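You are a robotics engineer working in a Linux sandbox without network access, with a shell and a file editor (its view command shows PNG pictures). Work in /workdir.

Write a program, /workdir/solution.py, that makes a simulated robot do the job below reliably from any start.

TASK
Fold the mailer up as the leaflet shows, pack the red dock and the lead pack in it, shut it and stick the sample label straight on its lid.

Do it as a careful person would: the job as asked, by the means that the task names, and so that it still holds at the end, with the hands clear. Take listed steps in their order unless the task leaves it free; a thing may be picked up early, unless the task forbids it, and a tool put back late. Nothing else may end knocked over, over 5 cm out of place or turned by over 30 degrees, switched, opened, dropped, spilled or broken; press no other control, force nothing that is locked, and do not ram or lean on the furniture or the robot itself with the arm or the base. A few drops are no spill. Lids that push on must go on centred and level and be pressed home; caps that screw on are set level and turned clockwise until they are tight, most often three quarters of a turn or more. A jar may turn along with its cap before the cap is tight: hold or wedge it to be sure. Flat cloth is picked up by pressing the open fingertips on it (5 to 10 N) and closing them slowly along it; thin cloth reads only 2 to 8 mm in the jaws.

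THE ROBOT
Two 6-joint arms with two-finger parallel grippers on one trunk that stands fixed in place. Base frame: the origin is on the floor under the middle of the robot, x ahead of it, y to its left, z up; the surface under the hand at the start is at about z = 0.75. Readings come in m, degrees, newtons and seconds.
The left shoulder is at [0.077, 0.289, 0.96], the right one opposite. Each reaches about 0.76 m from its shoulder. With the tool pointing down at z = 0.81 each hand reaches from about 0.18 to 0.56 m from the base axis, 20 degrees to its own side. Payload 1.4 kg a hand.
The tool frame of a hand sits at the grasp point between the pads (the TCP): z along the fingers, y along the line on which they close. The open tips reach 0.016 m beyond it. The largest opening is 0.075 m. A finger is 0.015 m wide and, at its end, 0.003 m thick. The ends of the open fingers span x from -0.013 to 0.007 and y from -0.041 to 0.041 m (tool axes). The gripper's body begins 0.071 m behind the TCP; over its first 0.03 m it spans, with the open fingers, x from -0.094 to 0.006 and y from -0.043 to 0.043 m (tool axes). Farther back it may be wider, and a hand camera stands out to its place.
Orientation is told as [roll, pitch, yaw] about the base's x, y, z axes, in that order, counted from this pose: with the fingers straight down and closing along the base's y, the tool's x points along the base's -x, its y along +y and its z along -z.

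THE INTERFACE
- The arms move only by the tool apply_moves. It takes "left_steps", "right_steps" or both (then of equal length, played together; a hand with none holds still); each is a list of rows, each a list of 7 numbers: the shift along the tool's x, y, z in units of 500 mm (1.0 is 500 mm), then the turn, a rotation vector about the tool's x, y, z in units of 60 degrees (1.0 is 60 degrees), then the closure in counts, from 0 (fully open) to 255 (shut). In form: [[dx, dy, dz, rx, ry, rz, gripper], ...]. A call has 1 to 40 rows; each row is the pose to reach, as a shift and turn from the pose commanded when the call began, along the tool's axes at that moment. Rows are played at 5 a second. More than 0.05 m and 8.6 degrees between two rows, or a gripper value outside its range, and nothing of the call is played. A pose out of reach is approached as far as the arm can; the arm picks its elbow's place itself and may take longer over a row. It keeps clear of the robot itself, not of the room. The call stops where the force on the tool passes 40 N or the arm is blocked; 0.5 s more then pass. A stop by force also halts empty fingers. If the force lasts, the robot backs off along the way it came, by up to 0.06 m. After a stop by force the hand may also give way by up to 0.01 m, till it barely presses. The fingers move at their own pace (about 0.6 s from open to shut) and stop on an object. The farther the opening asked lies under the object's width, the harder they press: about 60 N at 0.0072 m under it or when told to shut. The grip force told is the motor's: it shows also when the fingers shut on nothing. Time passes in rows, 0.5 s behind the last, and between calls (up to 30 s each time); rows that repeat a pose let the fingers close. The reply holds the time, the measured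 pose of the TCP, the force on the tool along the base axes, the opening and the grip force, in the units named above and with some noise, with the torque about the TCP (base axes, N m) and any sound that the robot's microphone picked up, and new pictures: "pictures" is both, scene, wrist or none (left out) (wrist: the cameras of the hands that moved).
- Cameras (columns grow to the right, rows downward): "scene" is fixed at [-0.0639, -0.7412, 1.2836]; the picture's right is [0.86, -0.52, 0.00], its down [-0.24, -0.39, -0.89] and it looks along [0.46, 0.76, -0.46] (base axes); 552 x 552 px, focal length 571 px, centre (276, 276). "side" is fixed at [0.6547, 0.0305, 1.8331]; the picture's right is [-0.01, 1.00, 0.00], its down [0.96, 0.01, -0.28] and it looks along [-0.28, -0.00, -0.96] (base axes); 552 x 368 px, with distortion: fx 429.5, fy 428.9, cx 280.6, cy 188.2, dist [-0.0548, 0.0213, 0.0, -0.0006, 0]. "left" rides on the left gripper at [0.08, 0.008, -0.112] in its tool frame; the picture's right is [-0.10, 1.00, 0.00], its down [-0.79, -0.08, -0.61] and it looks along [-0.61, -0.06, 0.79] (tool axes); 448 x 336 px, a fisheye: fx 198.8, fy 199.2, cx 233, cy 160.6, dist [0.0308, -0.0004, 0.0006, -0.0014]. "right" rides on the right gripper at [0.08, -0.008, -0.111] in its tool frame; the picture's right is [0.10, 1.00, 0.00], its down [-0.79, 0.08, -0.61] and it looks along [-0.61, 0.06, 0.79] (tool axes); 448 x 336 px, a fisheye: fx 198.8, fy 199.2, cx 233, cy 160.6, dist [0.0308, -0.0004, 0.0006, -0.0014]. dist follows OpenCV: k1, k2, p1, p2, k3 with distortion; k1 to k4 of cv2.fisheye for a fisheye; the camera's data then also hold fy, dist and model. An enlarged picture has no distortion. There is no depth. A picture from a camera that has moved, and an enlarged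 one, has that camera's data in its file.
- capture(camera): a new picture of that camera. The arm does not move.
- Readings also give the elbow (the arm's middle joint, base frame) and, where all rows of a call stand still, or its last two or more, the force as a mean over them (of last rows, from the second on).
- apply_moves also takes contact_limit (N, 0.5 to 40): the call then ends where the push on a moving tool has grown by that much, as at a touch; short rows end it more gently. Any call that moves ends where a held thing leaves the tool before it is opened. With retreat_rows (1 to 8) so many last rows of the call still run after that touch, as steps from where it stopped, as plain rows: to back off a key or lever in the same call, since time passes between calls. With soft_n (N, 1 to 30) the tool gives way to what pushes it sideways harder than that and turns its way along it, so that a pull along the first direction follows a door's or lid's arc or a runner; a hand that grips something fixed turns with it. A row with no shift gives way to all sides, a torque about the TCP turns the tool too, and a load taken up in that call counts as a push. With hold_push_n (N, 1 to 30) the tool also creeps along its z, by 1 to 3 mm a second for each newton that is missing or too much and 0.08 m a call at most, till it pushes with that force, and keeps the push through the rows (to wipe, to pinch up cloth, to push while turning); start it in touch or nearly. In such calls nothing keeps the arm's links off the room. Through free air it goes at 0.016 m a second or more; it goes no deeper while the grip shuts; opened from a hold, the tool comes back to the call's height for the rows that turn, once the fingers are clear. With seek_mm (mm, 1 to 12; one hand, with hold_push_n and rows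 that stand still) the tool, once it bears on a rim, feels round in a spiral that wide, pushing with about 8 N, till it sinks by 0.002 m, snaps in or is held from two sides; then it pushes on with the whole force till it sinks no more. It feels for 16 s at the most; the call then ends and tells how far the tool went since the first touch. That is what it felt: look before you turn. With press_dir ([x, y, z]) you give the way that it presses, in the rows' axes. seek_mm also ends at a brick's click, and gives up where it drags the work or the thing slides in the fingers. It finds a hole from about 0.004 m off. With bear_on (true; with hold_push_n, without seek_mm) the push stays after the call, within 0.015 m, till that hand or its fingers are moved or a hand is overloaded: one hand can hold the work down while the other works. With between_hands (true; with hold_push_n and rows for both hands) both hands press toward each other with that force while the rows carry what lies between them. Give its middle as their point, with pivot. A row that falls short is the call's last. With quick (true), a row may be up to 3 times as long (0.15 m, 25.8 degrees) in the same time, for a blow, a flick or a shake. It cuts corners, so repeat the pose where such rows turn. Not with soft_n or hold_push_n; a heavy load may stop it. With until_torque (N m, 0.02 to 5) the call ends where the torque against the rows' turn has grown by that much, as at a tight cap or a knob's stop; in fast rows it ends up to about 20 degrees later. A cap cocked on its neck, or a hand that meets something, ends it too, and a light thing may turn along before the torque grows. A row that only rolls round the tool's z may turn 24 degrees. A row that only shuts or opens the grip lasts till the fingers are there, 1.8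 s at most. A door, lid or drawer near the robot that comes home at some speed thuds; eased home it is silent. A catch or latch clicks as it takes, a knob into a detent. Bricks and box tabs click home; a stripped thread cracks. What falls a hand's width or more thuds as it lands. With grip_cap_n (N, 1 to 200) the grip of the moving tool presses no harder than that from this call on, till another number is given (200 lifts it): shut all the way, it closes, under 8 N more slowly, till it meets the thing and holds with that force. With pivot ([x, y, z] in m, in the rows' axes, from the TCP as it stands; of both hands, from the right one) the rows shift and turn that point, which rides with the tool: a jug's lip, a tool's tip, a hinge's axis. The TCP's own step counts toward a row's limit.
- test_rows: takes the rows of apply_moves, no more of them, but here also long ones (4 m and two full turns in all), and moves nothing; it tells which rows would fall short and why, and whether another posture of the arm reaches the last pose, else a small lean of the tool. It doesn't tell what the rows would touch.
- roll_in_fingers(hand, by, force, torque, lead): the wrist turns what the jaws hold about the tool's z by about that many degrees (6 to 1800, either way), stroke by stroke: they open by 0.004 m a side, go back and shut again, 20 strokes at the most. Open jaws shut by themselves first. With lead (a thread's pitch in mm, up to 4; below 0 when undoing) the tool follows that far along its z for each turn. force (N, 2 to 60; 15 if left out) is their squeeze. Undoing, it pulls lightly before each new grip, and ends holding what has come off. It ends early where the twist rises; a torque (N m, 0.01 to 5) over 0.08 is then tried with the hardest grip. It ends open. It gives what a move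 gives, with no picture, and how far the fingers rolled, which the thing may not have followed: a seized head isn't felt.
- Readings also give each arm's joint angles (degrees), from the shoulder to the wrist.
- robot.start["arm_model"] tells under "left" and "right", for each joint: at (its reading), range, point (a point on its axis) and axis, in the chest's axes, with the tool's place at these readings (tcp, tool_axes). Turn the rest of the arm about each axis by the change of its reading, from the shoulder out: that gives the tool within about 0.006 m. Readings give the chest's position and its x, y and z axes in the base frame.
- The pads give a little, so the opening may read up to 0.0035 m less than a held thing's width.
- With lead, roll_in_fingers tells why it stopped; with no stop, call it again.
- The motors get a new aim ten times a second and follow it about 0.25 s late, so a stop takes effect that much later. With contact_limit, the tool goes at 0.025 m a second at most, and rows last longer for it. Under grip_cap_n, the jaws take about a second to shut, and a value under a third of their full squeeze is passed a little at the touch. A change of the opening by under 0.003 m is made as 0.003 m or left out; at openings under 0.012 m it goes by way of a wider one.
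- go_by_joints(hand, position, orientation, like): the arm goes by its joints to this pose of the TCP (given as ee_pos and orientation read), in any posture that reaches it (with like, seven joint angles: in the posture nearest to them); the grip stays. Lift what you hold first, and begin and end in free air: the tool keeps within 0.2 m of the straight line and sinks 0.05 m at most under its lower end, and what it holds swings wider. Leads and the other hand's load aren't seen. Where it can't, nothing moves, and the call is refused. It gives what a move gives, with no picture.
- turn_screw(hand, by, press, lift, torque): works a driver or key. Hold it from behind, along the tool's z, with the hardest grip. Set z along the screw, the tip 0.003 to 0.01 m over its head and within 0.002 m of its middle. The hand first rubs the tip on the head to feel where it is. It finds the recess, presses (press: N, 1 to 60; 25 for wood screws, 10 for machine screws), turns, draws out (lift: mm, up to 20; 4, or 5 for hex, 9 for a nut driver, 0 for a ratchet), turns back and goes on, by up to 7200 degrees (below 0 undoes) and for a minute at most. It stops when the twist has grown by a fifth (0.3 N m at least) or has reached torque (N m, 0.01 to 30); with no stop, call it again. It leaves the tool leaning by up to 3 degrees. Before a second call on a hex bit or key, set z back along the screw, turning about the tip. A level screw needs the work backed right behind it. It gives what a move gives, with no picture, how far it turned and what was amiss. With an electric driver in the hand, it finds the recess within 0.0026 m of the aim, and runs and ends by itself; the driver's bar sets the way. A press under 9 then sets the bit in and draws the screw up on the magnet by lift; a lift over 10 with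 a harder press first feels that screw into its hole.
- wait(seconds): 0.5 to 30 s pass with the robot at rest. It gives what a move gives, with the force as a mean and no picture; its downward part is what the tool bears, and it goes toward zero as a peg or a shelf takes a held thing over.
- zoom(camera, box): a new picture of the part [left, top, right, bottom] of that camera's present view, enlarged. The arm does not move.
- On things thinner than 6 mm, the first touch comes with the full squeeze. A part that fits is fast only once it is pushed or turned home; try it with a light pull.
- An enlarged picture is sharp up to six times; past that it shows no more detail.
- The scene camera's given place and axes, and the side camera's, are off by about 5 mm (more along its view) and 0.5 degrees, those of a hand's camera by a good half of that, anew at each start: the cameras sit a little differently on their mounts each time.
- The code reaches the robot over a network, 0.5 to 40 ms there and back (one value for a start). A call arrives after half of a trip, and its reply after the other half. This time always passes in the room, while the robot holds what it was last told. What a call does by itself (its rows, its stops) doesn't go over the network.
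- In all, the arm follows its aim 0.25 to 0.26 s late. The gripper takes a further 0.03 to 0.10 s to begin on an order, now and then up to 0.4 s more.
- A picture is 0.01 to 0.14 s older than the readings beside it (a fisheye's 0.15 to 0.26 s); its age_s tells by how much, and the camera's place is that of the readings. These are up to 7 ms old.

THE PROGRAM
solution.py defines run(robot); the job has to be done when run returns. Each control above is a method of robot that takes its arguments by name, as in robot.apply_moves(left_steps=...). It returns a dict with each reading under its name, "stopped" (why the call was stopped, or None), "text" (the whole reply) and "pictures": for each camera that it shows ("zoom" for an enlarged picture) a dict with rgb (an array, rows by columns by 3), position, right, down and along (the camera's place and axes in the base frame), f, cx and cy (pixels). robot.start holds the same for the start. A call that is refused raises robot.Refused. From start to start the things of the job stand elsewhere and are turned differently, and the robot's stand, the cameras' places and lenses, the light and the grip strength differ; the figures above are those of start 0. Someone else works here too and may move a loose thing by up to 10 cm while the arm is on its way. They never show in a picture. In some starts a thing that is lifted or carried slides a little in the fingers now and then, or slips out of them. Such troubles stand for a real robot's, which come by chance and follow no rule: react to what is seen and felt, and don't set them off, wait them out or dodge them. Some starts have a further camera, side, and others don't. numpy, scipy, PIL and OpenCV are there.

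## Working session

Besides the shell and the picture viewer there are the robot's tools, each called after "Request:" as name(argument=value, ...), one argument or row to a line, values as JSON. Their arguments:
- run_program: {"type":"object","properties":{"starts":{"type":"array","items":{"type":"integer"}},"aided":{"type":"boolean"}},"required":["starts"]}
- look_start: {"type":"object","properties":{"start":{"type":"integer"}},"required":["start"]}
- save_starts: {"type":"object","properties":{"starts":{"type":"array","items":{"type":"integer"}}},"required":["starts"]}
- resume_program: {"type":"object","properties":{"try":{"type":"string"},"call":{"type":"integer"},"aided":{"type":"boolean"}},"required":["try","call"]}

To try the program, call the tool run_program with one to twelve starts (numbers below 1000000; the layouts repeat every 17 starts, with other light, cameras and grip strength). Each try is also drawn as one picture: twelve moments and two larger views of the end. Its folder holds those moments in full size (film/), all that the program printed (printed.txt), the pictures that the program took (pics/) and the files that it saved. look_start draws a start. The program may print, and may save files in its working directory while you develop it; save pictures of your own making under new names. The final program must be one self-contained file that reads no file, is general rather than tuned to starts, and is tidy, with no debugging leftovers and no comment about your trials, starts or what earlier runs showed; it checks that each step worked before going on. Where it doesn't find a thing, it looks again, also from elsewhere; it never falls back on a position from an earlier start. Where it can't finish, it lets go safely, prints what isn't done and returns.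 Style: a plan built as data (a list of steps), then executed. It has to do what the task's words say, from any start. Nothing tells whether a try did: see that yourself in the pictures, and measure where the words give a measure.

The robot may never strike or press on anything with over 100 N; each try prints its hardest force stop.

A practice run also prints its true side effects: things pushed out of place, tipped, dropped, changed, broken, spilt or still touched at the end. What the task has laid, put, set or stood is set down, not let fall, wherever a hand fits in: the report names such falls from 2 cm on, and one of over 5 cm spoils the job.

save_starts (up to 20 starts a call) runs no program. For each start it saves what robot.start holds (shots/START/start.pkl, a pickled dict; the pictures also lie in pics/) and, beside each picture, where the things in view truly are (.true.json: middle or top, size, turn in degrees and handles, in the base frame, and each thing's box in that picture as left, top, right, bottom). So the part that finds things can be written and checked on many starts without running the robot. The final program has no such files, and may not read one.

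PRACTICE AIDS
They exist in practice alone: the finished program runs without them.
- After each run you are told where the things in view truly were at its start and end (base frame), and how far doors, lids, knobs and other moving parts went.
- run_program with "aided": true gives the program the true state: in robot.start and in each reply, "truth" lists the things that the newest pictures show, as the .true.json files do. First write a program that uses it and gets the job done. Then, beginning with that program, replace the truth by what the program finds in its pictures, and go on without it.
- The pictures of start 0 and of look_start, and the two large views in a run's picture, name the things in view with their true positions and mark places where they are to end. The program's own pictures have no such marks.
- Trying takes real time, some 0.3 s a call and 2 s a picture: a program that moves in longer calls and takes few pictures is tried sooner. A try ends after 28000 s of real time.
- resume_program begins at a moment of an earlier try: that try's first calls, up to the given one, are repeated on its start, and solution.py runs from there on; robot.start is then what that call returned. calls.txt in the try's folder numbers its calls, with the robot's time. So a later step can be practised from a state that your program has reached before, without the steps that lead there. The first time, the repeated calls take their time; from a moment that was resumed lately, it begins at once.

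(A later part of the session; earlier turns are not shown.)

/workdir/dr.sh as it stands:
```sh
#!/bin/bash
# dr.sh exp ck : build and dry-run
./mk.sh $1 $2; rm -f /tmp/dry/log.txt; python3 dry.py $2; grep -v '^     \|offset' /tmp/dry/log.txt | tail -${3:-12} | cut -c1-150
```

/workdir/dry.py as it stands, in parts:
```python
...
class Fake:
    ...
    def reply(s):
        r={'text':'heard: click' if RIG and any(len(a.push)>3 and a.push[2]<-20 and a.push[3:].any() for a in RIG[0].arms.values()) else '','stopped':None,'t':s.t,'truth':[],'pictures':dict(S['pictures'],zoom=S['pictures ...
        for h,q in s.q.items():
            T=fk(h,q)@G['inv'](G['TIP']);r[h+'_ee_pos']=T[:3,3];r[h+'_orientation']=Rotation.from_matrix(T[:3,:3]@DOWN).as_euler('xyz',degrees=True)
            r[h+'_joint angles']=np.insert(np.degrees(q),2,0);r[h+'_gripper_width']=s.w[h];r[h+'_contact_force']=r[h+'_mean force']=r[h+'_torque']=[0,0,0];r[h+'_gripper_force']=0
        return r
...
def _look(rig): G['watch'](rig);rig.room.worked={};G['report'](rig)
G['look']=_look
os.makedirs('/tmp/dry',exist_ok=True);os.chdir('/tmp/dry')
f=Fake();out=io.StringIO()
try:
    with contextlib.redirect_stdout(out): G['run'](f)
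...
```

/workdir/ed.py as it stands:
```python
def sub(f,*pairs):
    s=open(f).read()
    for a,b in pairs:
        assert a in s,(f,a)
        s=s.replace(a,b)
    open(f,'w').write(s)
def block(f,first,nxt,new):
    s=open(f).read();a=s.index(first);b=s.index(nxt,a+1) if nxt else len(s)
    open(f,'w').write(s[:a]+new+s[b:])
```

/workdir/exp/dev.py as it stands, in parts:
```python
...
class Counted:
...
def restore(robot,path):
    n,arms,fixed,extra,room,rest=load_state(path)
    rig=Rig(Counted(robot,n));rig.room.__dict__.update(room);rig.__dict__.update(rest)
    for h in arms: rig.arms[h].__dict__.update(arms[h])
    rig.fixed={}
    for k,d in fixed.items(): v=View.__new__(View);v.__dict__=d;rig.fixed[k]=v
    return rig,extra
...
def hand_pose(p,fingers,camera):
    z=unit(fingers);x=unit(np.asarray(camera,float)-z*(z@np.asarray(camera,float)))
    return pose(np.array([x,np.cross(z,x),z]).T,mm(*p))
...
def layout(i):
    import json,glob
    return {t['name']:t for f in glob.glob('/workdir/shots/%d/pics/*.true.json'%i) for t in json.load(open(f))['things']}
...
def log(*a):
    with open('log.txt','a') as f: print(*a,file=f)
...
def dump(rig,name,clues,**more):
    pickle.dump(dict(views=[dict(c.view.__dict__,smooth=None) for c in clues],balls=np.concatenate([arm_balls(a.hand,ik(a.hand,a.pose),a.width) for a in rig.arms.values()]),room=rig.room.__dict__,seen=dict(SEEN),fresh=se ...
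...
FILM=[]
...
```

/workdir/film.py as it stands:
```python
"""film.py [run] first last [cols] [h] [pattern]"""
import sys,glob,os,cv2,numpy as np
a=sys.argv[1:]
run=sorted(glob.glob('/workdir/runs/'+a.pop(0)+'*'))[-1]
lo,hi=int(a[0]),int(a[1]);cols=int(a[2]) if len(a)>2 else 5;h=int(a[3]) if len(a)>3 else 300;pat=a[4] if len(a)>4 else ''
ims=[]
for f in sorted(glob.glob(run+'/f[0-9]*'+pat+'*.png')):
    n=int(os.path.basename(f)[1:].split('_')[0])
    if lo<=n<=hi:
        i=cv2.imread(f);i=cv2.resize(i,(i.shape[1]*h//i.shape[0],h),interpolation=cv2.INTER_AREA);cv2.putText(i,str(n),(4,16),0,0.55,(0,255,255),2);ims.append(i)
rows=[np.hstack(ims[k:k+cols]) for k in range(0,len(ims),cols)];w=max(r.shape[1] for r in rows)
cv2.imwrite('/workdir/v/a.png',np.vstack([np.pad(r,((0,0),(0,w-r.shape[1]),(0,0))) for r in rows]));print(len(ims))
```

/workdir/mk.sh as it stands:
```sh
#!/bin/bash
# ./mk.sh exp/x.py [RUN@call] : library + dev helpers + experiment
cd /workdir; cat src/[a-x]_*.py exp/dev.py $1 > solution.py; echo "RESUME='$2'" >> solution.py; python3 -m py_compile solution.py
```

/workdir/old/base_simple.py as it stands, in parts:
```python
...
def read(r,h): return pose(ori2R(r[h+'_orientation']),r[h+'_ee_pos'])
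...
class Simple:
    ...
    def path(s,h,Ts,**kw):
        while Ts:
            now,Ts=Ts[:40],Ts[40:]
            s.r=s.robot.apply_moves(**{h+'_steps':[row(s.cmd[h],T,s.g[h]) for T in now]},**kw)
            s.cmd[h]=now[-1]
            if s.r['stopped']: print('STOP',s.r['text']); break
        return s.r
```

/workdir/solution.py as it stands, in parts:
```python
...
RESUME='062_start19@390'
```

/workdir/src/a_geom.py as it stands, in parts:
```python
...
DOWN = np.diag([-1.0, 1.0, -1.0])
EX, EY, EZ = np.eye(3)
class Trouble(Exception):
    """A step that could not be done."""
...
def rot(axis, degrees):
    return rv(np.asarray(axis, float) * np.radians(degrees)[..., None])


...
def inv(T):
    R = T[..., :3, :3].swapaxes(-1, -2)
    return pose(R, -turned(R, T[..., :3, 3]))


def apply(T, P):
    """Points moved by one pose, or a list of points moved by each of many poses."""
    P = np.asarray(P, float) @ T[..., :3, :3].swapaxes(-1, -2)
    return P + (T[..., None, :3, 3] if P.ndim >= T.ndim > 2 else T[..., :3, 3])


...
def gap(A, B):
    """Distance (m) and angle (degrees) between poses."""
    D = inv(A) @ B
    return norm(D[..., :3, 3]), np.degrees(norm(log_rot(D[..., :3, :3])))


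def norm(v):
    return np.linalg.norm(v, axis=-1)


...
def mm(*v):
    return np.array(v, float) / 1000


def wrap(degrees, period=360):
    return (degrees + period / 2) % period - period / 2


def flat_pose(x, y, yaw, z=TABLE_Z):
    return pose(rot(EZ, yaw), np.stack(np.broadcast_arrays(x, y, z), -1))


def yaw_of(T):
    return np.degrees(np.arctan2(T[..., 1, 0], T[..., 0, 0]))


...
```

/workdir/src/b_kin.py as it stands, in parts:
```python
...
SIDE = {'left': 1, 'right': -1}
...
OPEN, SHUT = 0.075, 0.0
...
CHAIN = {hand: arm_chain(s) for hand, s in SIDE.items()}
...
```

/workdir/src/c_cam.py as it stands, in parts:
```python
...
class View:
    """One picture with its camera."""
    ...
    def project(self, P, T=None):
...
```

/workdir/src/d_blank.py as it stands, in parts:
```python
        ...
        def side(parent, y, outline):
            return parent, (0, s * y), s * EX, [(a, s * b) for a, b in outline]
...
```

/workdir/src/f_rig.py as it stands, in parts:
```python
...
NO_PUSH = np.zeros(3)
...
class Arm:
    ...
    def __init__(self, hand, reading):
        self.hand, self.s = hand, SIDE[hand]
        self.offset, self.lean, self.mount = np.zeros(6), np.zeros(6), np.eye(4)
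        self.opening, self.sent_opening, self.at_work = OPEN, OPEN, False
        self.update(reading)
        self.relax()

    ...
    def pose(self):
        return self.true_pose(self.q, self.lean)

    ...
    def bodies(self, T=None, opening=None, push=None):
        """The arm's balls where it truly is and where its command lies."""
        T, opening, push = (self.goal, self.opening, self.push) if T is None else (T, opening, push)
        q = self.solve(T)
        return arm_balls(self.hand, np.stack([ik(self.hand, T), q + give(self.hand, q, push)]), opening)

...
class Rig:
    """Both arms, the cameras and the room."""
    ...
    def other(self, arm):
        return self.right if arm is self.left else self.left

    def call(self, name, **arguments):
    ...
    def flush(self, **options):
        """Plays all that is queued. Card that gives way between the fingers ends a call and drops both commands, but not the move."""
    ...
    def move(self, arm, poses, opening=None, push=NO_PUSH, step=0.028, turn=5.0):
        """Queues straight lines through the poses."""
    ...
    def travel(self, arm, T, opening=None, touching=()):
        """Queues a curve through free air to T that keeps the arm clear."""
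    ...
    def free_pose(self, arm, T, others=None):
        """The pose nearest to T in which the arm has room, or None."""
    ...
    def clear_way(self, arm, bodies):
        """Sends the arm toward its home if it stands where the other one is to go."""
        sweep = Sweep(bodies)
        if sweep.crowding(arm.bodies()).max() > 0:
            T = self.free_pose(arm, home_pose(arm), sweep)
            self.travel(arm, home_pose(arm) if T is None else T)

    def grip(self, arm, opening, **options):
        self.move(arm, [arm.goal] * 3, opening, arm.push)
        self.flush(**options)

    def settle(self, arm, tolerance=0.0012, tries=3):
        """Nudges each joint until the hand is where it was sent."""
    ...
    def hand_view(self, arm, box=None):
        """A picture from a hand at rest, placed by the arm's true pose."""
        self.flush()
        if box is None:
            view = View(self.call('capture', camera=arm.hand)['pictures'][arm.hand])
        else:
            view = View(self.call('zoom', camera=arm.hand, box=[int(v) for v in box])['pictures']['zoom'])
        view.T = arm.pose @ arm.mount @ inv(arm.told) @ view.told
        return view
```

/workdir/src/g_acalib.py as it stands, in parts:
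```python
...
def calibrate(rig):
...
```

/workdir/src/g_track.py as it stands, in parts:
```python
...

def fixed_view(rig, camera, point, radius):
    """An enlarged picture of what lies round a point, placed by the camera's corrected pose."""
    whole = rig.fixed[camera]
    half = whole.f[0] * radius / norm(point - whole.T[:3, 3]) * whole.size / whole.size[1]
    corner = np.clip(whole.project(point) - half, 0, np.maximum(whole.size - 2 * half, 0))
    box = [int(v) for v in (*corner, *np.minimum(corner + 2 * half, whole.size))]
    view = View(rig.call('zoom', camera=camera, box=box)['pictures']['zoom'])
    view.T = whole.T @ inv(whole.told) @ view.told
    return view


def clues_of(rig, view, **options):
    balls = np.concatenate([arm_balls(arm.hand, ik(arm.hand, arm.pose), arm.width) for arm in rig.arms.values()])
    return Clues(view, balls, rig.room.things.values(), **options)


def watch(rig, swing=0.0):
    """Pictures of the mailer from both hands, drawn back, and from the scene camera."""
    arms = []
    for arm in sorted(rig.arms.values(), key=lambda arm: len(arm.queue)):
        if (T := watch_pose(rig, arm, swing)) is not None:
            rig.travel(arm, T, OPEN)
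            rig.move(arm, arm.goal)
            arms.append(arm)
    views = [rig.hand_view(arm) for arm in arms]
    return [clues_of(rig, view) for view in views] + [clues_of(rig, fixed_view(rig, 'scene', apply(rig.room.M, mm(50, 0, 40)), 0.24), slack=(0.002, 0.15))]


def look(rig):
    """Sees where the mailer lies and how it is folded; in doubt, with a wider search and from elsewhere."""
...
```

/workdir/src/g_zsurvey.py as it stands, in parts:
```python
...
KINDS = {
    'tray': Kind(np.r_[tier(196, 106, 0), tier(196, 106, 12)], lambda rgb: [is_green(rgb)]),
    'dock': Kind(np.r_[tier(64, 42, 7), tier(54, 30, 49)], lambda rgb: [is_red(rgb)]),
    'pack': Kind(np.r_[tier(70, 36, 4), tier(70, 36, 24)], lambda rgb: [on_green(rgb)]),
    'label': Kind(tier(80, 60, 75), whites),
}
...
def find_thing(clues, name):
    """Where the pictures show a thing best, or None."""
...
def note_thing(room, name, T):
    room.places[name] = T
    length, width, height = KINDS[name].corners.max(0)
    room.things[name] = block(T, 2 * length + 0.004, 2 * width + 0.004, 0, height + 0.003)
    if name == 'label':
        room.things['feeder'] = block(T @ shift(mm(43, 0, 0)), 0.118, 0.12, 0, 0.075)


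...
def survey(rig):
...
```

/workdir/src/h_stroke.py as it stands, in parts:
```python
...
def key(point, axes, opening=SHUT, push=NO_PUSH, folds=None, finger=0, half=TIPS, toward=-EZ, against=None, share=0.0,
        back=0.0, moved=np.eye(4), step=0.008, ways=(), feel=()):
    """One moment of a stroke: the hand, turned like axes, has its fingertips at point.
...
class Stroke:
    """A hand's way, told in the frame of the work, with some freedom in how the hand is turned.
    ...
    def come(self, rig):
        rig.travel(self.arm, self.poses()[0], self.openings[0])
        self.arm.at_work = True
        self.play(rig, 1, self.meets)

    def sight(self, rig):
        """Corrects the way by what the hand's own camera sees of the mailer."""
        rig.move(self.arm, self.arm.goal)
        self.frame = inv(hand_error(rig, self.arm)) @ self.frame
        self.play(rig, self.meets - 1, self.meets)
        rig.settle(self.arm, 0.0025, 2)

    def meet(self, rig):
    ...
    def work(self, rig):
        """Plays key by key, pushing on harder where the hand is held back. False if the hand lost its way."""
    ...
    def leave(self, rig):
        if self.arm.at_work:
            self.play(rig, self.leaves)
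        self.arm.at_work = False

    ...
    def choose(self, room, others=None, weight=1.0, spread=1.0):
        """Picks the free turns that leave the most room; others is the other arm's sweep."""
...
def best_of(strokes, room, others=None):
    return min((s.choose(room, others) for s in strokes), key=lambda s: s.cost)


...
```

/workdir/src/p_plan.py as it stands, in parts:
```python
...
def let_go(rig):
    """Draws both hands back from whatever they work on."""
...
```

View /workdir/v/a.png

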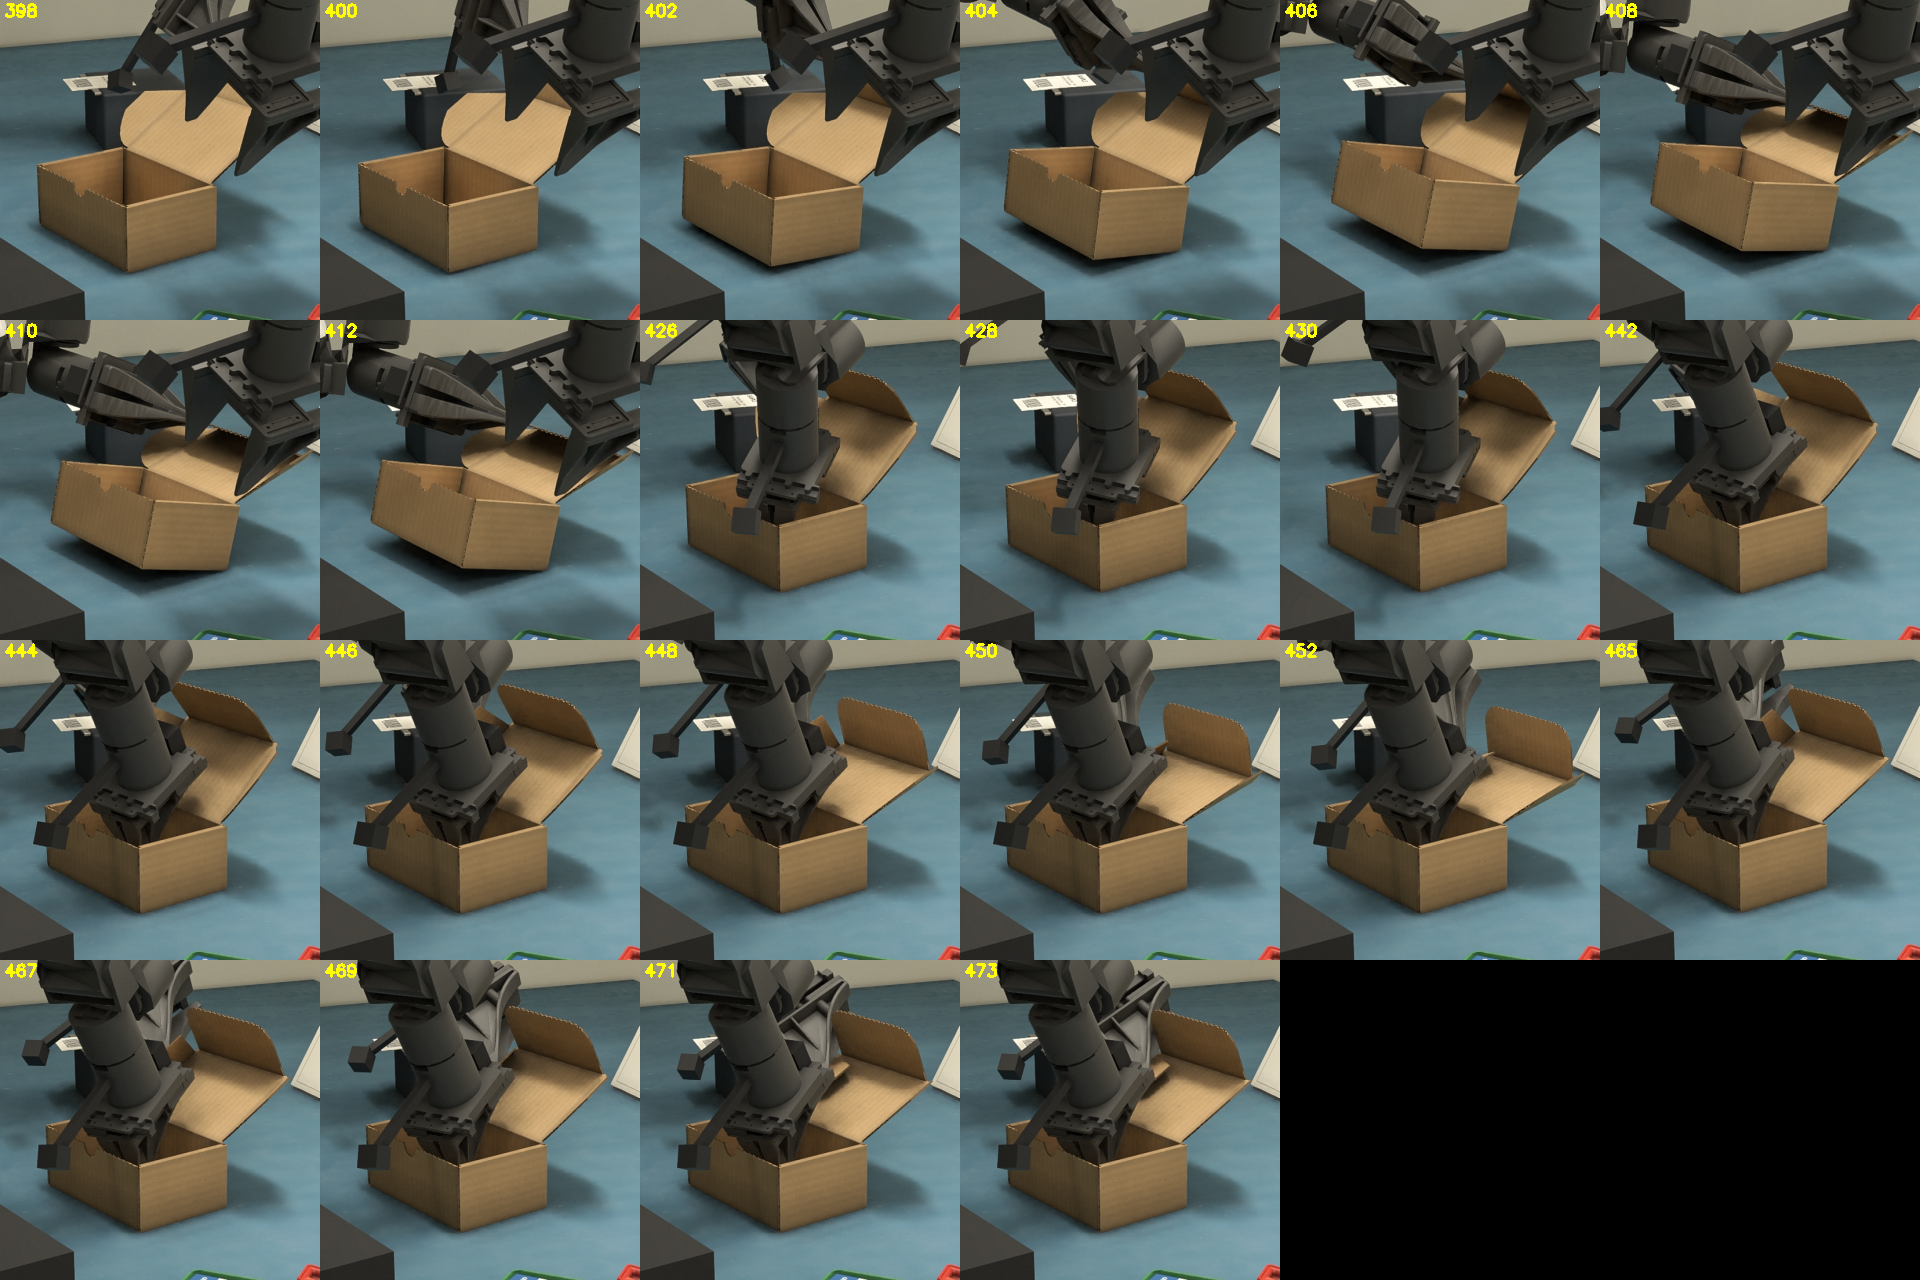

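```bash
cd /workdir
cat > /tmp/l.py <<'E'
exec(open('/workdir/exp/lib.py').read())
for i in range(17):
    T=layout(i);s=''
    for n in('mailer','red dock','lead pack','sample label'):
        t=T[n];c=np.array(t['centre']);y=wrap(t['yaw']+90,180)
        s+=' | %4.0f %4.0f %4.0f'%(c[0]*1e3,c[1]*1e3,y)
        if n!='mailer':
            h=min(SIDE,key=lambda h:norm((c-CHAIN[h][0][0])[:2]));d=c-CHAIN[h][0][0]
            s+=' %s r%.2f rel%4.0f'%(h[0],norm(d[:2]),wrap(y-np.degrees(np.arctan2(d[1],d[0])),180))
    print('%2d'%i,s)
print({k:v for k,v in T.items() if not k.startswith('mailer ') or 'inside' in k})
E
python3 /tmp/l.py; cat src/b_kin.py src/c_cam.py
```

```text
 0  |  377   41  -16 |  244 -265  -16 r r0.19 rel -27 |  332 -296  -22 r r0.27 rel -23 |  466  320   20 l r0.41 rel  17
 1  |  475   33  -56 |  435 -323   -3 r r0.38 rel   1 |  342 -313   -9 r r0.28 rel  -6 |  560  380  -48 l r0.51 rel -57
 2  |  443 -197   17 |  367 -479  -56 r r0.36 rel -26 |  319 -400  -62 r r0.28 rel -41 |  545  189  -19 l r0.50 rel  -6
 3  |  385   51   -3 |  487 -235   74 r r0.43 rel  65 |  457 -323   68 r r0.40 rel  71 |  351  412  -22 l r0.31 rel -43
 4  |  376   38  -18 |  389 -326  -84 r r0.33 rel -79 |  385 -233  -90 r r0.33 rel  78 |  297  415   -9 l r0.26 rel -35
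 5  |  398  147   14 |  532 -170   88 r r0.49 rel  73 |  539  -77   82 r r0.53 rel  57 |  277  476   30 l r0.28 rel  -9
 6  |  362   40   31 |  366 -193  -63 r r0.32 rel -82 |  404 -278  -69 r r0.34 rel -73 |  334  440  -22 l r0.31 rel -49
 7  |  453  157  -12 |  500 -262  -58 r r0.44 rel -63 |  455 -180  -64 r r0.41 rel -81 |  460  447   33 l r0.43 rel  13
 8  |  282 -112  -20 |  355 -444  -22 r r0.33 rel   4 |  271 -404  -28 r r0.24 rel  -2 |  439  223  -22 l r0.39 rel -11
 9  |  413   30    3 |  404 -253   53 r r0.35 rel  45 |  344 -325   47 r r0.29 rel  52 |  396  390   30 l r0.35 rel  15
10  |  288  114   28 |  484 -221  -62 r r0.43 rel -73 |  445 -137  -68 r r0.42 rel  89 |  218  475   -1 l r0.24 rel -49
11  |  299  -54  -28 |  290 -374   18 r r0.24 rel  36 |  380 -350   12 r r0.32 rel  21 |  424  238   10 l r0.37 rel  20
12  |  405   94  -18 |  565 -183   -8 r r0.52 rel -21 |  474 -165  -14 r r0.44 rel -32 |  412  490    6 l r0.40 rel -22
13  |  408   88   -9 |  361 -295   21 r r0.30 rel  20 |  449 -267   15 r r0.39 rel  10 |  302  393   38 l r0.26 rel  17
14  |  462   49  -36 |  529 -246   67 r r0.47 rel  60 |  488 -330   61 r r0.43 rel  65 |  478  387  -27 l r0.43 rel -39
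15  |  344   68   16 |  565 -260   22 r r0.51 rel  17 |  477 -291   16 r r0.42 rel  15 |  384  352  -11 l r0.33 rel -20
16  |  261  347   31 |  660  186  -40 l r0.61 rel -29 |  591  249  -46 l r0.53 rel -41 |   47  607   58 l r0.31 rel -34
{'mailer': {'name': 'mailer', 'centre': [0.261, 0.347, 0.751], 'size': [0.161, 0.102, 0.002], 'yaw': -59.0, 'tilt': 0, 'foot_top_z': [0.75, 0.752], 'box': [156, 24, 275, 128]}, 'red dock': {'name': 'red dock', 'centre': [0.66, 0.186, 0.778], 'size': [0.044, 0.066, 0.048], 'yaw': 50.0, 'tilt': 0, 'foot_top_z': [0.754, 0.802]}, 'mailer inside': {'name': 'mailer inside', 'top': [0.264, 0.349, 0.752], 'size': [0.122, 0.076], 'yaw': -59.0}, 'lead pack': {'name': 'lead pack', 'centre': [0.591, 0.249, 0.764], 'size': [0.036, 0.07, 0.02], 'yaw': 44.0, 'tilt': 0, 'foot_top_z': [0.754, 0.774], 'box': [189, 206, 207, 229]}, 'sample label': {'name': 'sample label', 'centre': [0.047, 0.607, 0.825], 'size': [0.06, 0.08, 0.0], 'yaw': -32.0, 'tilt': 0, 'foot_top_z': [0.824, 0.826], 'box': [386, -39, 422, -8]}}
# ---------------------------------------------------------------- arm model
# A hand's pose has the tool's axes and its origin between the fingertips.
SIDE = {'left': 1, 'right': -1}
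JOINT_RANGE = np.radians([[-148, 173], [-88, 118], [22, 175], [-88, 88], [2, 178], [-118, 118]])
FRICTION = np.radians([0.35, 1.1, 0.65, 0.68, 0.8, 0.65])     # how far a joint trails its command
BACKLASH = np.radians([0.19, 0.05, 0.06, 0.1, 0.12, 0.14])
STIFFNESS = np.array([80.0, 80, 80, 10, 10, 10])              # N m per radian
SAG = np.radians([0, 0.1, 0.22, 0.2, 0.5, 0])                 # per N m of gravity load
TIP = shift(mm(1, 0, 16))                                     # from the TCP
OPEN, SHUT = 0.075, 0.0


def arm_chain(s):
    points = np.array([[.06, .3 * s, .9191], [.08, .3 * s, .96], [.08, .3 * s, 1.224],
                       [.02, .3 * s, 1.469], [.02, .3 * s, 1.543], [.02, .3 * s, 1.543]])
    axes = np.array([-s * EZ, EY, EY, EY, -s * EX, EY])
    return points, axes, pose([[1, 0, 0], [0, 0, -s], [0, s, 0]], [.064, .1337 * s, 1.543]) @ TIP


CHAIN = {hand: arm_chain(s) for hand, s in SIDE.items()}


def link_moves(hand, q):
    """How each link has moved from its place in the stretched arm."""
    points, axes, _ = CHAIN[hand]
    T = turn_about(points, axes, np.degrees(q))
    for j in range(1, 6):
        T[..., j, :, :] = T[..., j - 1, :, :] @ T[..., j, :, :]
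    return T


def fk(hand, q):
    return link_moves(hand, q)[..., 5, :, :] @ CHAIN[hand][2]


def ik(hand, T):
    """Joint angles for poses of the hand; out of reach, the elbow passes its range."""
    s, x, z = SIDE[hand], T[..., :3, 0], T[..., :3, 2]
    wrist = T[..., :3, 3] - 0.045 * x - 0.1823 * z - [0.06, 0.3 * s, 0.96]
    heading = np.arctan2(wrist[..., 1], wrist[..., 0])
    ahead = np.stack([np.cos(heading), np.sin(heading), 0 * heading], -1)
    pitch = np.arctan2((z * ahead).sum(-1), z[..., 2]) % (2 * np.pi)
    x0 = ahead * np.cos(pitch)[..., None] - EZ * np.sin(pitch)[..., None]
    r, h = norm(wrist[..., :2]) - 0.02 - 0.074 * np.sin(pitch), wrist[..., 2] - 0.074 * np.cos(pitch)
    upper, fore = 0.264, np.hypot(0.06, 0.245)
    c = (r * r + h * h - upper ** 2 - fore ** 2) / (2 * upper * fore)
    bend = np.arccos(np.clip(c, -1, 1)) - np.maximum(c - 1, 0)
    q2, q3 = np.arctan2(r, h) - np.arctan2(fore * np.sin(bend), upper + fore * np.cos(bend)), bend + np.arctan2(0.06, 0.245)
    return np.stack([-s * heading, q2, q3, pitch - q2 - q3, np.arccos(np.clip(-s * np.cross(ahead, z)[..., 2], -1, 1)),
                     np.arctan2(-s * (x * np.cross(z, x0)).sum(-1), (x * x0).sum(-1))], -1)


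def joint_margin(q):
    """Degrees left to the nearest joint stop."""
    return np.degrees(np.minimum(q - JOINT_RANGE[:, 0], JOINT_RANGE[:, 1] - q).min(-1))


def joint_lines(hand, q):
    T, (points, axes, tool) = link_moves(hand, q), CHAIN[hand]
    return turned(T[..., :3, :3], points) + T[..., :3, 3], turned(T[..., :3, :3], axes), T[..., 5, :, :] @ tool


def gravity_load(hand, q):
    P, A, T = joint_lines(hand, q)
    masses = [(P[..., 1:3, :].mean(-2), 1.2, 2), (P[..., 2:4, :].mean(-2), 1.0, 3),
              (P[..., 4, :] + 0.04 * SIDE[hand] * A[..., 4, :], 0.4, 4), (apply(T, mm(-45, 0, -126)), 0.9, 6)]
    return sum(9.81 * mass * np.cross(centre[..., None, :] - P, A)[..., 2] * (np.arange(6) < n) for centre, mass, n in masses)


def wrench(push):
    """A force, with no torque unless it comes with one."""
    return np.concatenate([push, np.zeros(np.shape(push))], -1)[..., :6]


def give(hand, q, push):
    """How far each joint's command must lead for the fingertips to push with that force (and torque)."""
    P, A, T = joint_lines(hand, q)
    return turned(np.concatenate([np.cross(A, T[..., None, :3, 3] - P), A], -1), wrench(push)) / STIFFNESS


def beads(a, b, radius, n):
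    """A row of balls from a to b: x, y, z and radius, given in mm."""
    return np.linspace([*a, np.ravel(radius)[0]], [*b, np.ravel(radius)[-1]], n) / 1000


# The arm as balls: one finger and the hand in the hand's axes, the links as in the stretched left arm.
FINGER = np.concatenate([beads((3, 1.3, -3), (2, 3, -28), (2.5, 4.5), 4), beads((-3, 1.3, -3), (-13, 3, -28), (2.5, 4.5), 4),
                         beads((-1, 5, -42), (-5, 10, -66), (7, 12), 3), beads((-23, 5, -42), (-62, 10, -68), (7, 12), 4),
                         beads((-82, 11, -83), (-8, 11, -83), 14, 4)])
HAND = np.concatenate([beads((-45, 0, -150), (-45, 0, -125), 34, 2), beads((84, 0, -135), (84, 0, -135), 21, 1),
                       beads((5, 0, -150), (52, 0, -141), 11, 3), beads((-85, 0, -115), (-85, 0, -115), 24, 1)]
                      + [beads((-76, y, -102), (-12, y, -102), 19, 3) for y in (-29, 0, 29)])
LINKS = {4: beads((20, 305, 1543), (20, 270, 1543), 38, 2), 3: beads((-20, 300, 1500), (-45, 300, 1543), 40, 2),
         2: beads((20, 300, 1469), (20, 300, 1224), 42, 7), 1: beads((80, 300, 1224), (80, 300, 1030), 48, 4)}
RADII = np.concatenate([FINGER, FINGER, HAND, *LINKS.values()])[:, 3]
FROM_TIP = np.r_[-FINGER[:, 2], -FINGER[:, 2], -HAND[:, 2], np.full(sum(map(len, LINKS.values())), 0.2)]


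def arm_balls(hand, q, opening):
    """Centres of the arm's balls."""
    T = link_moves(hand, q)
    finger = FINGER[:, :3] + np.asarray(opening, float)[..., None, None] * EY / 2
    tool = T[..., 5, :, :] @ CHAIN[hand][2]
    return np.concatenate([apply(tool, finger), apply(tool, finger * [1, -1, 1]), apply(tool, HAND[:, :3])]
                          + [apply(T[..., j, :, :], balls[:, :3] * [1, SIDE[hand], 1]) for j, balls in LINKS.items()], -2)


# ---------------------------------------------------------------- cameras
class View:
    """One picture with its camera."""

    def __init__(self, data):
        self.rgb = np.asarray(data['rgb'])
        axes = np.array([data['right'], data['down'], data['along']], float).T
        self.told = pose(Rotation.from_matrix(axes).as_matrix(), data['position'])
        self.T = self.told.copy()
        self.f = np.array([data['f'], data.get('fy', data['f'])], float)
        self.c = np.array([data['cx'], data['cy']], float) - 0.5
        self.dist = data.get('dist')
        self.fisheye = data.get('model') == 'fisheye'
        self.size = np.array(self.rgb.shape[1::-1])
        self.smooth = cv2.GaussianBlur(self.rgb.astype(np.float32), (0, 0), 0.6)

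    def project(self, P, T=None):
        T = self.T if T is None else T
        d = (np.asarray(P, float) - T[:3, 3]) @ T[:3, :3]
        xy, z, k = d[..., :2], d[..., 2:], self.dist
        if self.fisheye:
            r = np.linalg.norm(xy, axis=-1, keepdims=True) + 1e-12
            t = np.arctan2(r, z)
            u = np.minimum(t, 1.6) ** 2
            xy = xy / r * t * (1 + u * (k[0] + u * (k[1] + u * (k[2] + u * k[3]))))
        else:
            xy = xy / np.maximum(z, 1e-3)
            if k is not None:
                u = np.minimum((xy ** 2).sum(-1, keepdims=True), 2.0)
                xy = xy * (1 + u * (k[0] + u * (k[1] + u * k[4])))
        return self.c + self.f * xy

    def rays(self, uv):
        """Unit directions, in the camera's axes, of pixels."""
        seen = (np.asarray(uv, float) - self.c) / self.f
        r = np.linalg.norm(seen, axis=-1, keepdims=True) + 1e-12
        t, k = r, self.dist
        for _ in range(6 if k is not None else 0):
            u = np.minimum(t, 1.5) ** 2
            t = r / (1 + u * (k[0] + u * (k[1] + u * (k[2] + u * k[3] if self.fisheye else k[4]))))
        if not self.fisheye:
            t = np.arctan(t)
        return np.concatenate([seen / r * np.sin(t), np.cos(t)], -1)

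    def on_plane(self, uv, z):
        d = self.rays(uv) @ self.T[:3, :3].T
        return self.T[:3, 3] + d * ((z - self.T[2, 3]) / d[..., 2:])

    def inside(self, uv, margin=2):
        ok = ((uv > margin) & (uv < self.size - 1 - margin)).all(-1)
        if self.fisheye:
            ok &= np.linalg.norm(uv - self.size / 2, axis=-1) < 0.47 * self.size[0] - margin
        return ok

    def colours(self, uv):
        shape = uv.shape[:-1]
        at = [uv[..., 1].ravel(), uv[..., 0].ravel()]
        return np.stack([map_coordinates(self.smooth[..., k], at, order=1, mode='nearest') for k in range(3)], -1).reshape(shape + (3,))


def warmth(rgb):
    """About +0.2 on brown card, below 0 on the blue bench, near 0 on greys."""
    return (rgb[..., 0] - rgb[..., 2]) / (rgb.sum(-1) + 30)


def is_card(rgb):
    r, g, b = rgb[..., 0], rgb[..., 1], rgb[..., 2]
    return (warmth(rgb) > 0.08) & (g > 0.6 * r) & (r > g) & (r > 45)


def is_bench(rgb):
    return (warmth(rgb) < -0.06) & (rgb[..., 2] > 0.85 * rgb[..., 1])
```

```bash
cd /workdir && cat src/g_acalib.py; python3 - <<'E'
exec(open('/workdir/exp/lib.py').read())
print({k:v for k,v in layout(9).items() if not k.startswith('mailer')}.keys())
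E
```

```text
# ---------------------------------------------------------------- calibration on the flat blank
TIP_BOX = (170, 105, 296, 199)
TIP_CORNERS = np.array([mm(5.5, -38.8, -0.3), mm(5.5, 38.8, -0.3)])


def fingertip_pixels(view):
    """The two open fingertips, dark against the card, or None."""
    red = view.smooth[..., 0]
    h, w = red.shape
    dark = (red < 0.5 * np.percentile(red[:h // 3], 50)) & ~is_bench(view.smooth)
    count, labels = cv2.connectedComponents(cv2.morphologyEx(dark.astype(np.uint8), cv2.MORPH_OPEN, np.ones((3, 3))))
    fingers = np.isin(labels, np.setdiff1d(labels[-5], [0]))
    tips = []
    for half in (np.arange(w) < w / 2, np.arange(w) >= w / 2):
        v, u = np.nonzero(fingers & half)
        if len(v) < 500:
            return None
        tip = np.array([u[v < v.min() + 4].mean(), v.min() - 0.5])
        if not is_card(view.colours(tip + np.array([[0, -6.], [-7, -4], [7, -4]]))).all():
            return None
        tips.append(tip)
    return np.array(tips)


def fit_arms(rig, sightings, tips, M):
    """Fits joint offsets, camera mounts and the blank's pose to what the hands saw of the blank."""
    spread = np.r_[np.radians([1.5, 2, 2, 4, 4, 2]), np.radians([0.5] * 3), [0.005] * 3]

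    def unpack(x):
        for k, arm in enumerate(rig.arms.values()):
            y = x[3 + 12 * k:15 + 12 * k] * spread
            arm.offset, arm.mount = y[:6], pose(rv(y[6:9]), y[9:])
        return M @ flat_pose(0.03 * x[0], 0.03 * x[1], 3 * x[2], 0)

    def misfit(x):
        blank, r = unpack(x), [x]
        for arm, q, lean, camera, on_blank, weight in sightings:
            seen, model = blank @ on_blank @ inv(camera) @ inv(arm.mount), arm.true_pose(q, lean)
            r += [weight * (seen - model)[:3, 3] / 0.0013, weight * log_rot(seen[:3, :3].T @ model[:3, :3]) / np.radians(0.25)]
        for arm, camera, rays in tips:
            r.append((unit(apply(inv(arm.mount @ camera), TIP_CORNERS)) - rays).ravel() / 0.001)
        return np.concatenate(r)
    fit = least_squares(misfit, np.zeros(27), loss='soft_l1', f_scale=2, max_nfev=15)
    return unpack(fit.x), misfit(fit.x)


def sighting(arm, view, M, weight=1.0):
    T = camera_from_blank(view, M)
    if T is None:
        return []
    camera = inv(arm.told) @ view.told
    return [(arm, arm.q.copy(), arm.lean.copy(), camera, inv(M) @ T, weight)]


def home_pose(arm):
    return pose(tool_axes(0, 0, 15 * arm.s), [0.29, 0.28 * arm.s, 0.95])


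CALIBRATION_POSES = [(40, 0, 100, 0, 0, 0), (20, 0, 55, 0, 0, 40), (-70, 0, 60, 10, -25, 70), (80, -30, 60, 0, -25, 20),
                     (20, 130, 70, -35, -10, -20), (0, 80, 60, 20, -10, -40)]


def calibrate(rig):
    views = {k: View(v) for k, v in rig.reply['pictures'].items()}
    for arm in rig.arms.values():
        rig.travel(arm, home_pose(arm))
    rig.flush()
    rig.fixed = {k: View(rig.call('capture', camera=k)['pictures'][k]) for k in views if k not in SIDE}
    M, score = find_blank(list(rig.fixed.values()))
    sightings, tips = [], []
    for arm in rig.arms.values():
        s = arm.s
        for k, (x, y, z, roll, pitch, yaw) in enumerate(CALIBRATION_POSES):
            T = rig.free_pose(arm, M @ pose(tool_axes(-s * roll, pitch, -s * yaw), mm(x, s * y, z)))
            if T is None:
                continue
            rig.travel(arm, T)
            rig.move(arm, arm.goal)
            sightings += sighting(arm, rig.hand_view(arm), M)
            if k and not any(seen[0] is arm for seen in tips):
                view = rig.hand_view(arm, TIP_BOX)
                found = fingertip_pixels(view)
                if found is not None:
                    tips.append((arm, inv(arm.told) @ view.told, view.rays(found)))
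            if k == 0:
                M, _ = fit_arms(rig, sightings, tips, M)
        rig.travel(arm, home_pose(arm))
    M, r = fit_arms(rig, sightings, tips, M)
    log('cal', len(sightings), len(tips), np.sqrt((r[27:] ** 2).mean()))  # DEV
    rig.room.M, rig.room.folds = M, dict.fromkeys(NAMES[1:], 0.0)
    for view in rig.fixed.values():
        T = camera_from_blank(view, M, (14, 9, 6, 4, 3))
        log('fixed', T is not None)  # DEV
        view.T = view.T if T is None else T


dict_keys(['red dock', 'lead pack', 'sample label', 'sample tray'])
```

```bash
cd /workdir && cat > src/k_pack.py <<'E'


# ---------------------------------------------------------------- packing
# How high over the bench the fingertips take a thing, its width there, the force of the grip, and its seat in the mailer.
Load = namedtuple('Load', 'height width force seat')
LOADS = {'pack': Load(0.009, 0.036, 14, mm(7, -26, 0)), 'dock': Load(0.022, 0.04, 25, mm(7, 26, 0))}


def close_up(rig, arm, point, radius=0.07):
    """A hand's picture, whole and enlarged round a point."""
    rig.move(arm, arm.goal)
    whole = rig.hand_view(arm)
    clues = [clues_of(rig, view) for view in (whole, rig.hand_view(arm, box_round(whole, point, radius)))]
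    dump(rig, 'close', clues, truth=rig.reply.get('truth'))  # DEV
    return clues


def taking(arm, T, name):
    load = LOADS[name]

    def at(height, slack, **more):
        return key((load.height + height) * EZ, rot(-EY, 24) @ DOWN, load.width + slack, half=NO_PUSH, **more)
    parts = ([at(0.075, 0.024)], [at(0.04, 0.024, step=0.012), at(0, 0.024)], [], [at(0.02, -0.01), at(0.085, -0.01, step=0.014)])
    return Stroke(arm, T, parts, ([7 * EY, 7 * EX], ()), (name, 'tray', 'bench'), reach=0.045)


def take(rig, name):
    """The hand looks at the thing from right above it, and takes it across its short side."""
    room, load = rig.room, LOADS[name]
    if name not in room.places:
        raise Trouble('the %s is not to be seen' % name)
    room.things.pop(name, None)
    stroke = best_of([taking(arm, room.places[name] @ flat_pose(0, 0, turn, 0), name) for arm in rig.arms.values() for turn in (0, 180)], room)
    arm = stroke.arm
    log('   plan', arm.hand, round(stroke.tight, 2), stroke.x.round(1))  # DEV
    rig.clear_way(rig.other(arm), stroke.bodies())
    stroke.come(rig)
    T = find_thing(close_up(rig, arm, apply(stroke.frame, load.height * EZ)), name)
    if T is not None:
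        T = T @ flat_pose(0, 0, 180 * (T[:3, 0] @ stroke.frame[:3, 0] < 0), 0)
        log('   close', ((inv(stroke.frame) @ T)[:2, 3] * 1e3).round(1), yaw_of(inv(stroke.frame) @ T).round(1))  # DEV
    if T is None or max(np.divide(gap(T, stroke.frame), (0.02, 20))) > 1:
        raise Trouble('the %s is not where it was' % name)
    stroke.frame = T
    stroke.meet(rig)
    rig.settle(arm, 0.0025, 1)
    rig.grip(arm, load.width - 0.01, grip_cap_n=load.force)
    arm.load = name, stroke.x[0]
    stroke.leave(rig)
    check_load(rig, arm)


def check_load(rig, arm):
    rig.flush()
    name = arm.load[0]
    log('   load', round(arm.width * 1e3, 1), rig.reply[arm.hand + '_gripper_force'])  # DEV
    if arm.width < arm.opening + 0.002:
        arm.load = None
        rig.grip(arm, OPEN, grip_cap_n=200)
        raise Trouble('the %s is not in the hand' % name)


def carrier(rig, name):
    return next((arm for arm in rig.arms.values() if arm.load and arm.load[0] == name), None)


def put_in(rig, name):
    """The thing comes in over the side wall, is set on the floor and let go."""
    room, load, arm = rig.room, LOADS[name], carrier(rig, name)

    def at(height, slack=-0.01, y=load.seat[1], **more):
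        return key([load.seat[0], y, load.height + height], rot(-EY, 24 - 14 * np.tanh(arm.load[1] / 2)) @ DOWN, load.width + slack, half=NO_PUSH, **more)
    parts = ([at(0.088, y=0.14 * arm.s), at(0.085, step=0.02)], [at(0.012, step=0.012)], [at(-0.004, step=0.004)],
             [at(-0.002, 0.012), at(-0.002, 0.012), at(0.085, 0.012, step=0.014)])
    stroke = Stroke(arm, room.M, parts, ([2 * EX], ()), ('bench',)).choose(room)
    log('   plan', arm.hand, round(stroke.tight, 2), stroke.x.round(1))  # DEV
    rig.clear_way(rig.other(arm), stroke.bodies())
    stroke.come(rig)
    check_load(rig, arm)
    stroke.sight(rig)
    stroke.meet(rig)
    stroke.work(rig)
    arm.load = None
    stroke.leave(rig)
    rig.grip(arm, OPEN, grip_cap_n=200)


def look_inside(rig):
    """Notes what lies in its place in the mailer, clear of the wings and the tuck, and looks round for what does not."""
    room = rig.room
    look(rig)
    arm = min(rig.arms.values(), key=lambda arm: norm(room.M[:3, 3] - CHAIN[arm.hand][0][0]))
    if (T := rig.free_pose(arm, room.M @ pose(DOWN, mm(20, 0, 190)))) is not None:
        rig.clear_way(rig.other(arm), arm.bodies(T, OPEN, NO_PUSH))
        rig.travel(arm, T)
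    clues, room.packed = close_up(rig, arm, apply(room.M, 0.02 * EZ), 0.065), {}
    for name in LOADS:
        if (T := find_thing(clues, name)) is not None:
            note_thing(room, name, T)
            log('   inside', name, ((inv(room.M) @ T)[:2, 3] * 1e3).round(1), yaw_of(inv(room.M) @ T).round(1))  # DEV
            if (abs(apply(inv(room.M) @ T, KINDS[name].corners) - mm(7, 0, 0))[:, :2] < mm(46, 63)).all():
                room.packed[name] = inv(room.M) @ T
E
python3 - <<'E'
import sys;sys.path.insert(0,'/workdir')
from ed import *
block('/workdir/src/g_track.py','def fixed_view(','def clues_of(','''def box_round(view, point, radius):
    half = view.f[0] * radius / norm(point - view.T[:3, 3]) * view.size / view.size[1]
    corner = np.clip(view.project(point) - half, 0, np.maximum(view.size - 2 * half, 0))
    return [int(v) for v in (*corner, *np.minimum(corner + 2 * half, view.size))]


def fixed_view(rig, camera, point, radius):
    """An enlarged picture of what lies round a point, placed by the camera's corrected pose."""
    whole = rig.fixed[camera]
    view = View(rig.call('zoom', camera=camera, box=box_round(whole, point, radius))['pictures']['zoom'])
    view.T = whole.T @ inv(whole.told) @ view.told
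    return view


''')
sub('/workdir/src/g_track.py',("rig.travel(arm, T, OPEN)\n            rig.move(arm, arm.goal)\n            arms.append(arm)","rig.travel(arm, T, None if arm.load else OPEN)\n            rig.move(arm, arm.goal)\n            arms.append(arm)"))
sub('/workdir/src/f_rig.py',("self.opening, self.sent_opening, self.at_work = OPEN, OPEN, False","self.opening, self.sent_opening, self.at_work, self.load = OPEN, OPEN, False, None"),("box=[int(v) for v in box]","box=list(box)"))
sub('/workdir/dry.py',("G['look']=_look","G['look']=_look\nG['close_up']=lambda rig,*a:rig\nG['find_thing']=lambda rig,name:rig.room.places.get(name)\nG['check_load']=lambda *a:0"))
E
cat > exp/k3.py <<'E'
def main(robot):
    if RESUME: rig,X=restore(robot,RESUME)
    else: rig=Rig(Counted(robot));calibrate(rig);survey(rig)
    for name in LOADS:
        log('##',name)
        try:
            take(rig,name);a=carrier(rig,name)
            put_in(rig,name)
        except Trouble as t: log('TROUBLE',t);let_go(rig)
    look_inside(rig)
    arm=rig.left;L=rig.room.places['label']
    for p,f in(((-45,0,150),(0.3,0,-1)),((-70,40,130),(0.6,-0.6,-0.6))):
        T=rig.free_pose(arm,L@hand_pose(p,f,(-1,0,0) if f[1]==0 else (0,0,1)))
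        if T is not None:
            rig.travel(arm,T);T=find_thing(close_up(rig,arm,apply(L,mm(0,0,75)),0.06),'label')
            log('label',None if T is None else (((inv(L)@T)[:2,3]*1e3).round(1),yaw_of(inv(L)@T).round(1)))
E
python3 - <<'E'
import pickle
A=pickle.load(open('/workdir/runs/062_start19/auto.pkl','rb'))
print([n for n in A if n<50 and pickle.loads(A[n])[4]['bench'] is not None])
E
```

```text
[44, 46, 47, 48, 49]
```

```bash
cd /workdir && ./dr.sh exp/k3.py 062_start19@44 30; ./mk.sh exp/k3.py
```

```text
dry ok, t=39 
## pack
   plan right 0.0 [0. 0.]
   close [0. 0.] 0.0
   plan right 0.0 [0.]
## dock
   plan right 0.0 [0. 0.]
   close [0. 0.] 0.0
   plan right 0.0 [0.]
== @59 t39 q0.00/0  M 444 -193 17
   inside pack [-178.4 -160.3] -79.6
   inside dock [-152.7 -245. ] -70.5
```

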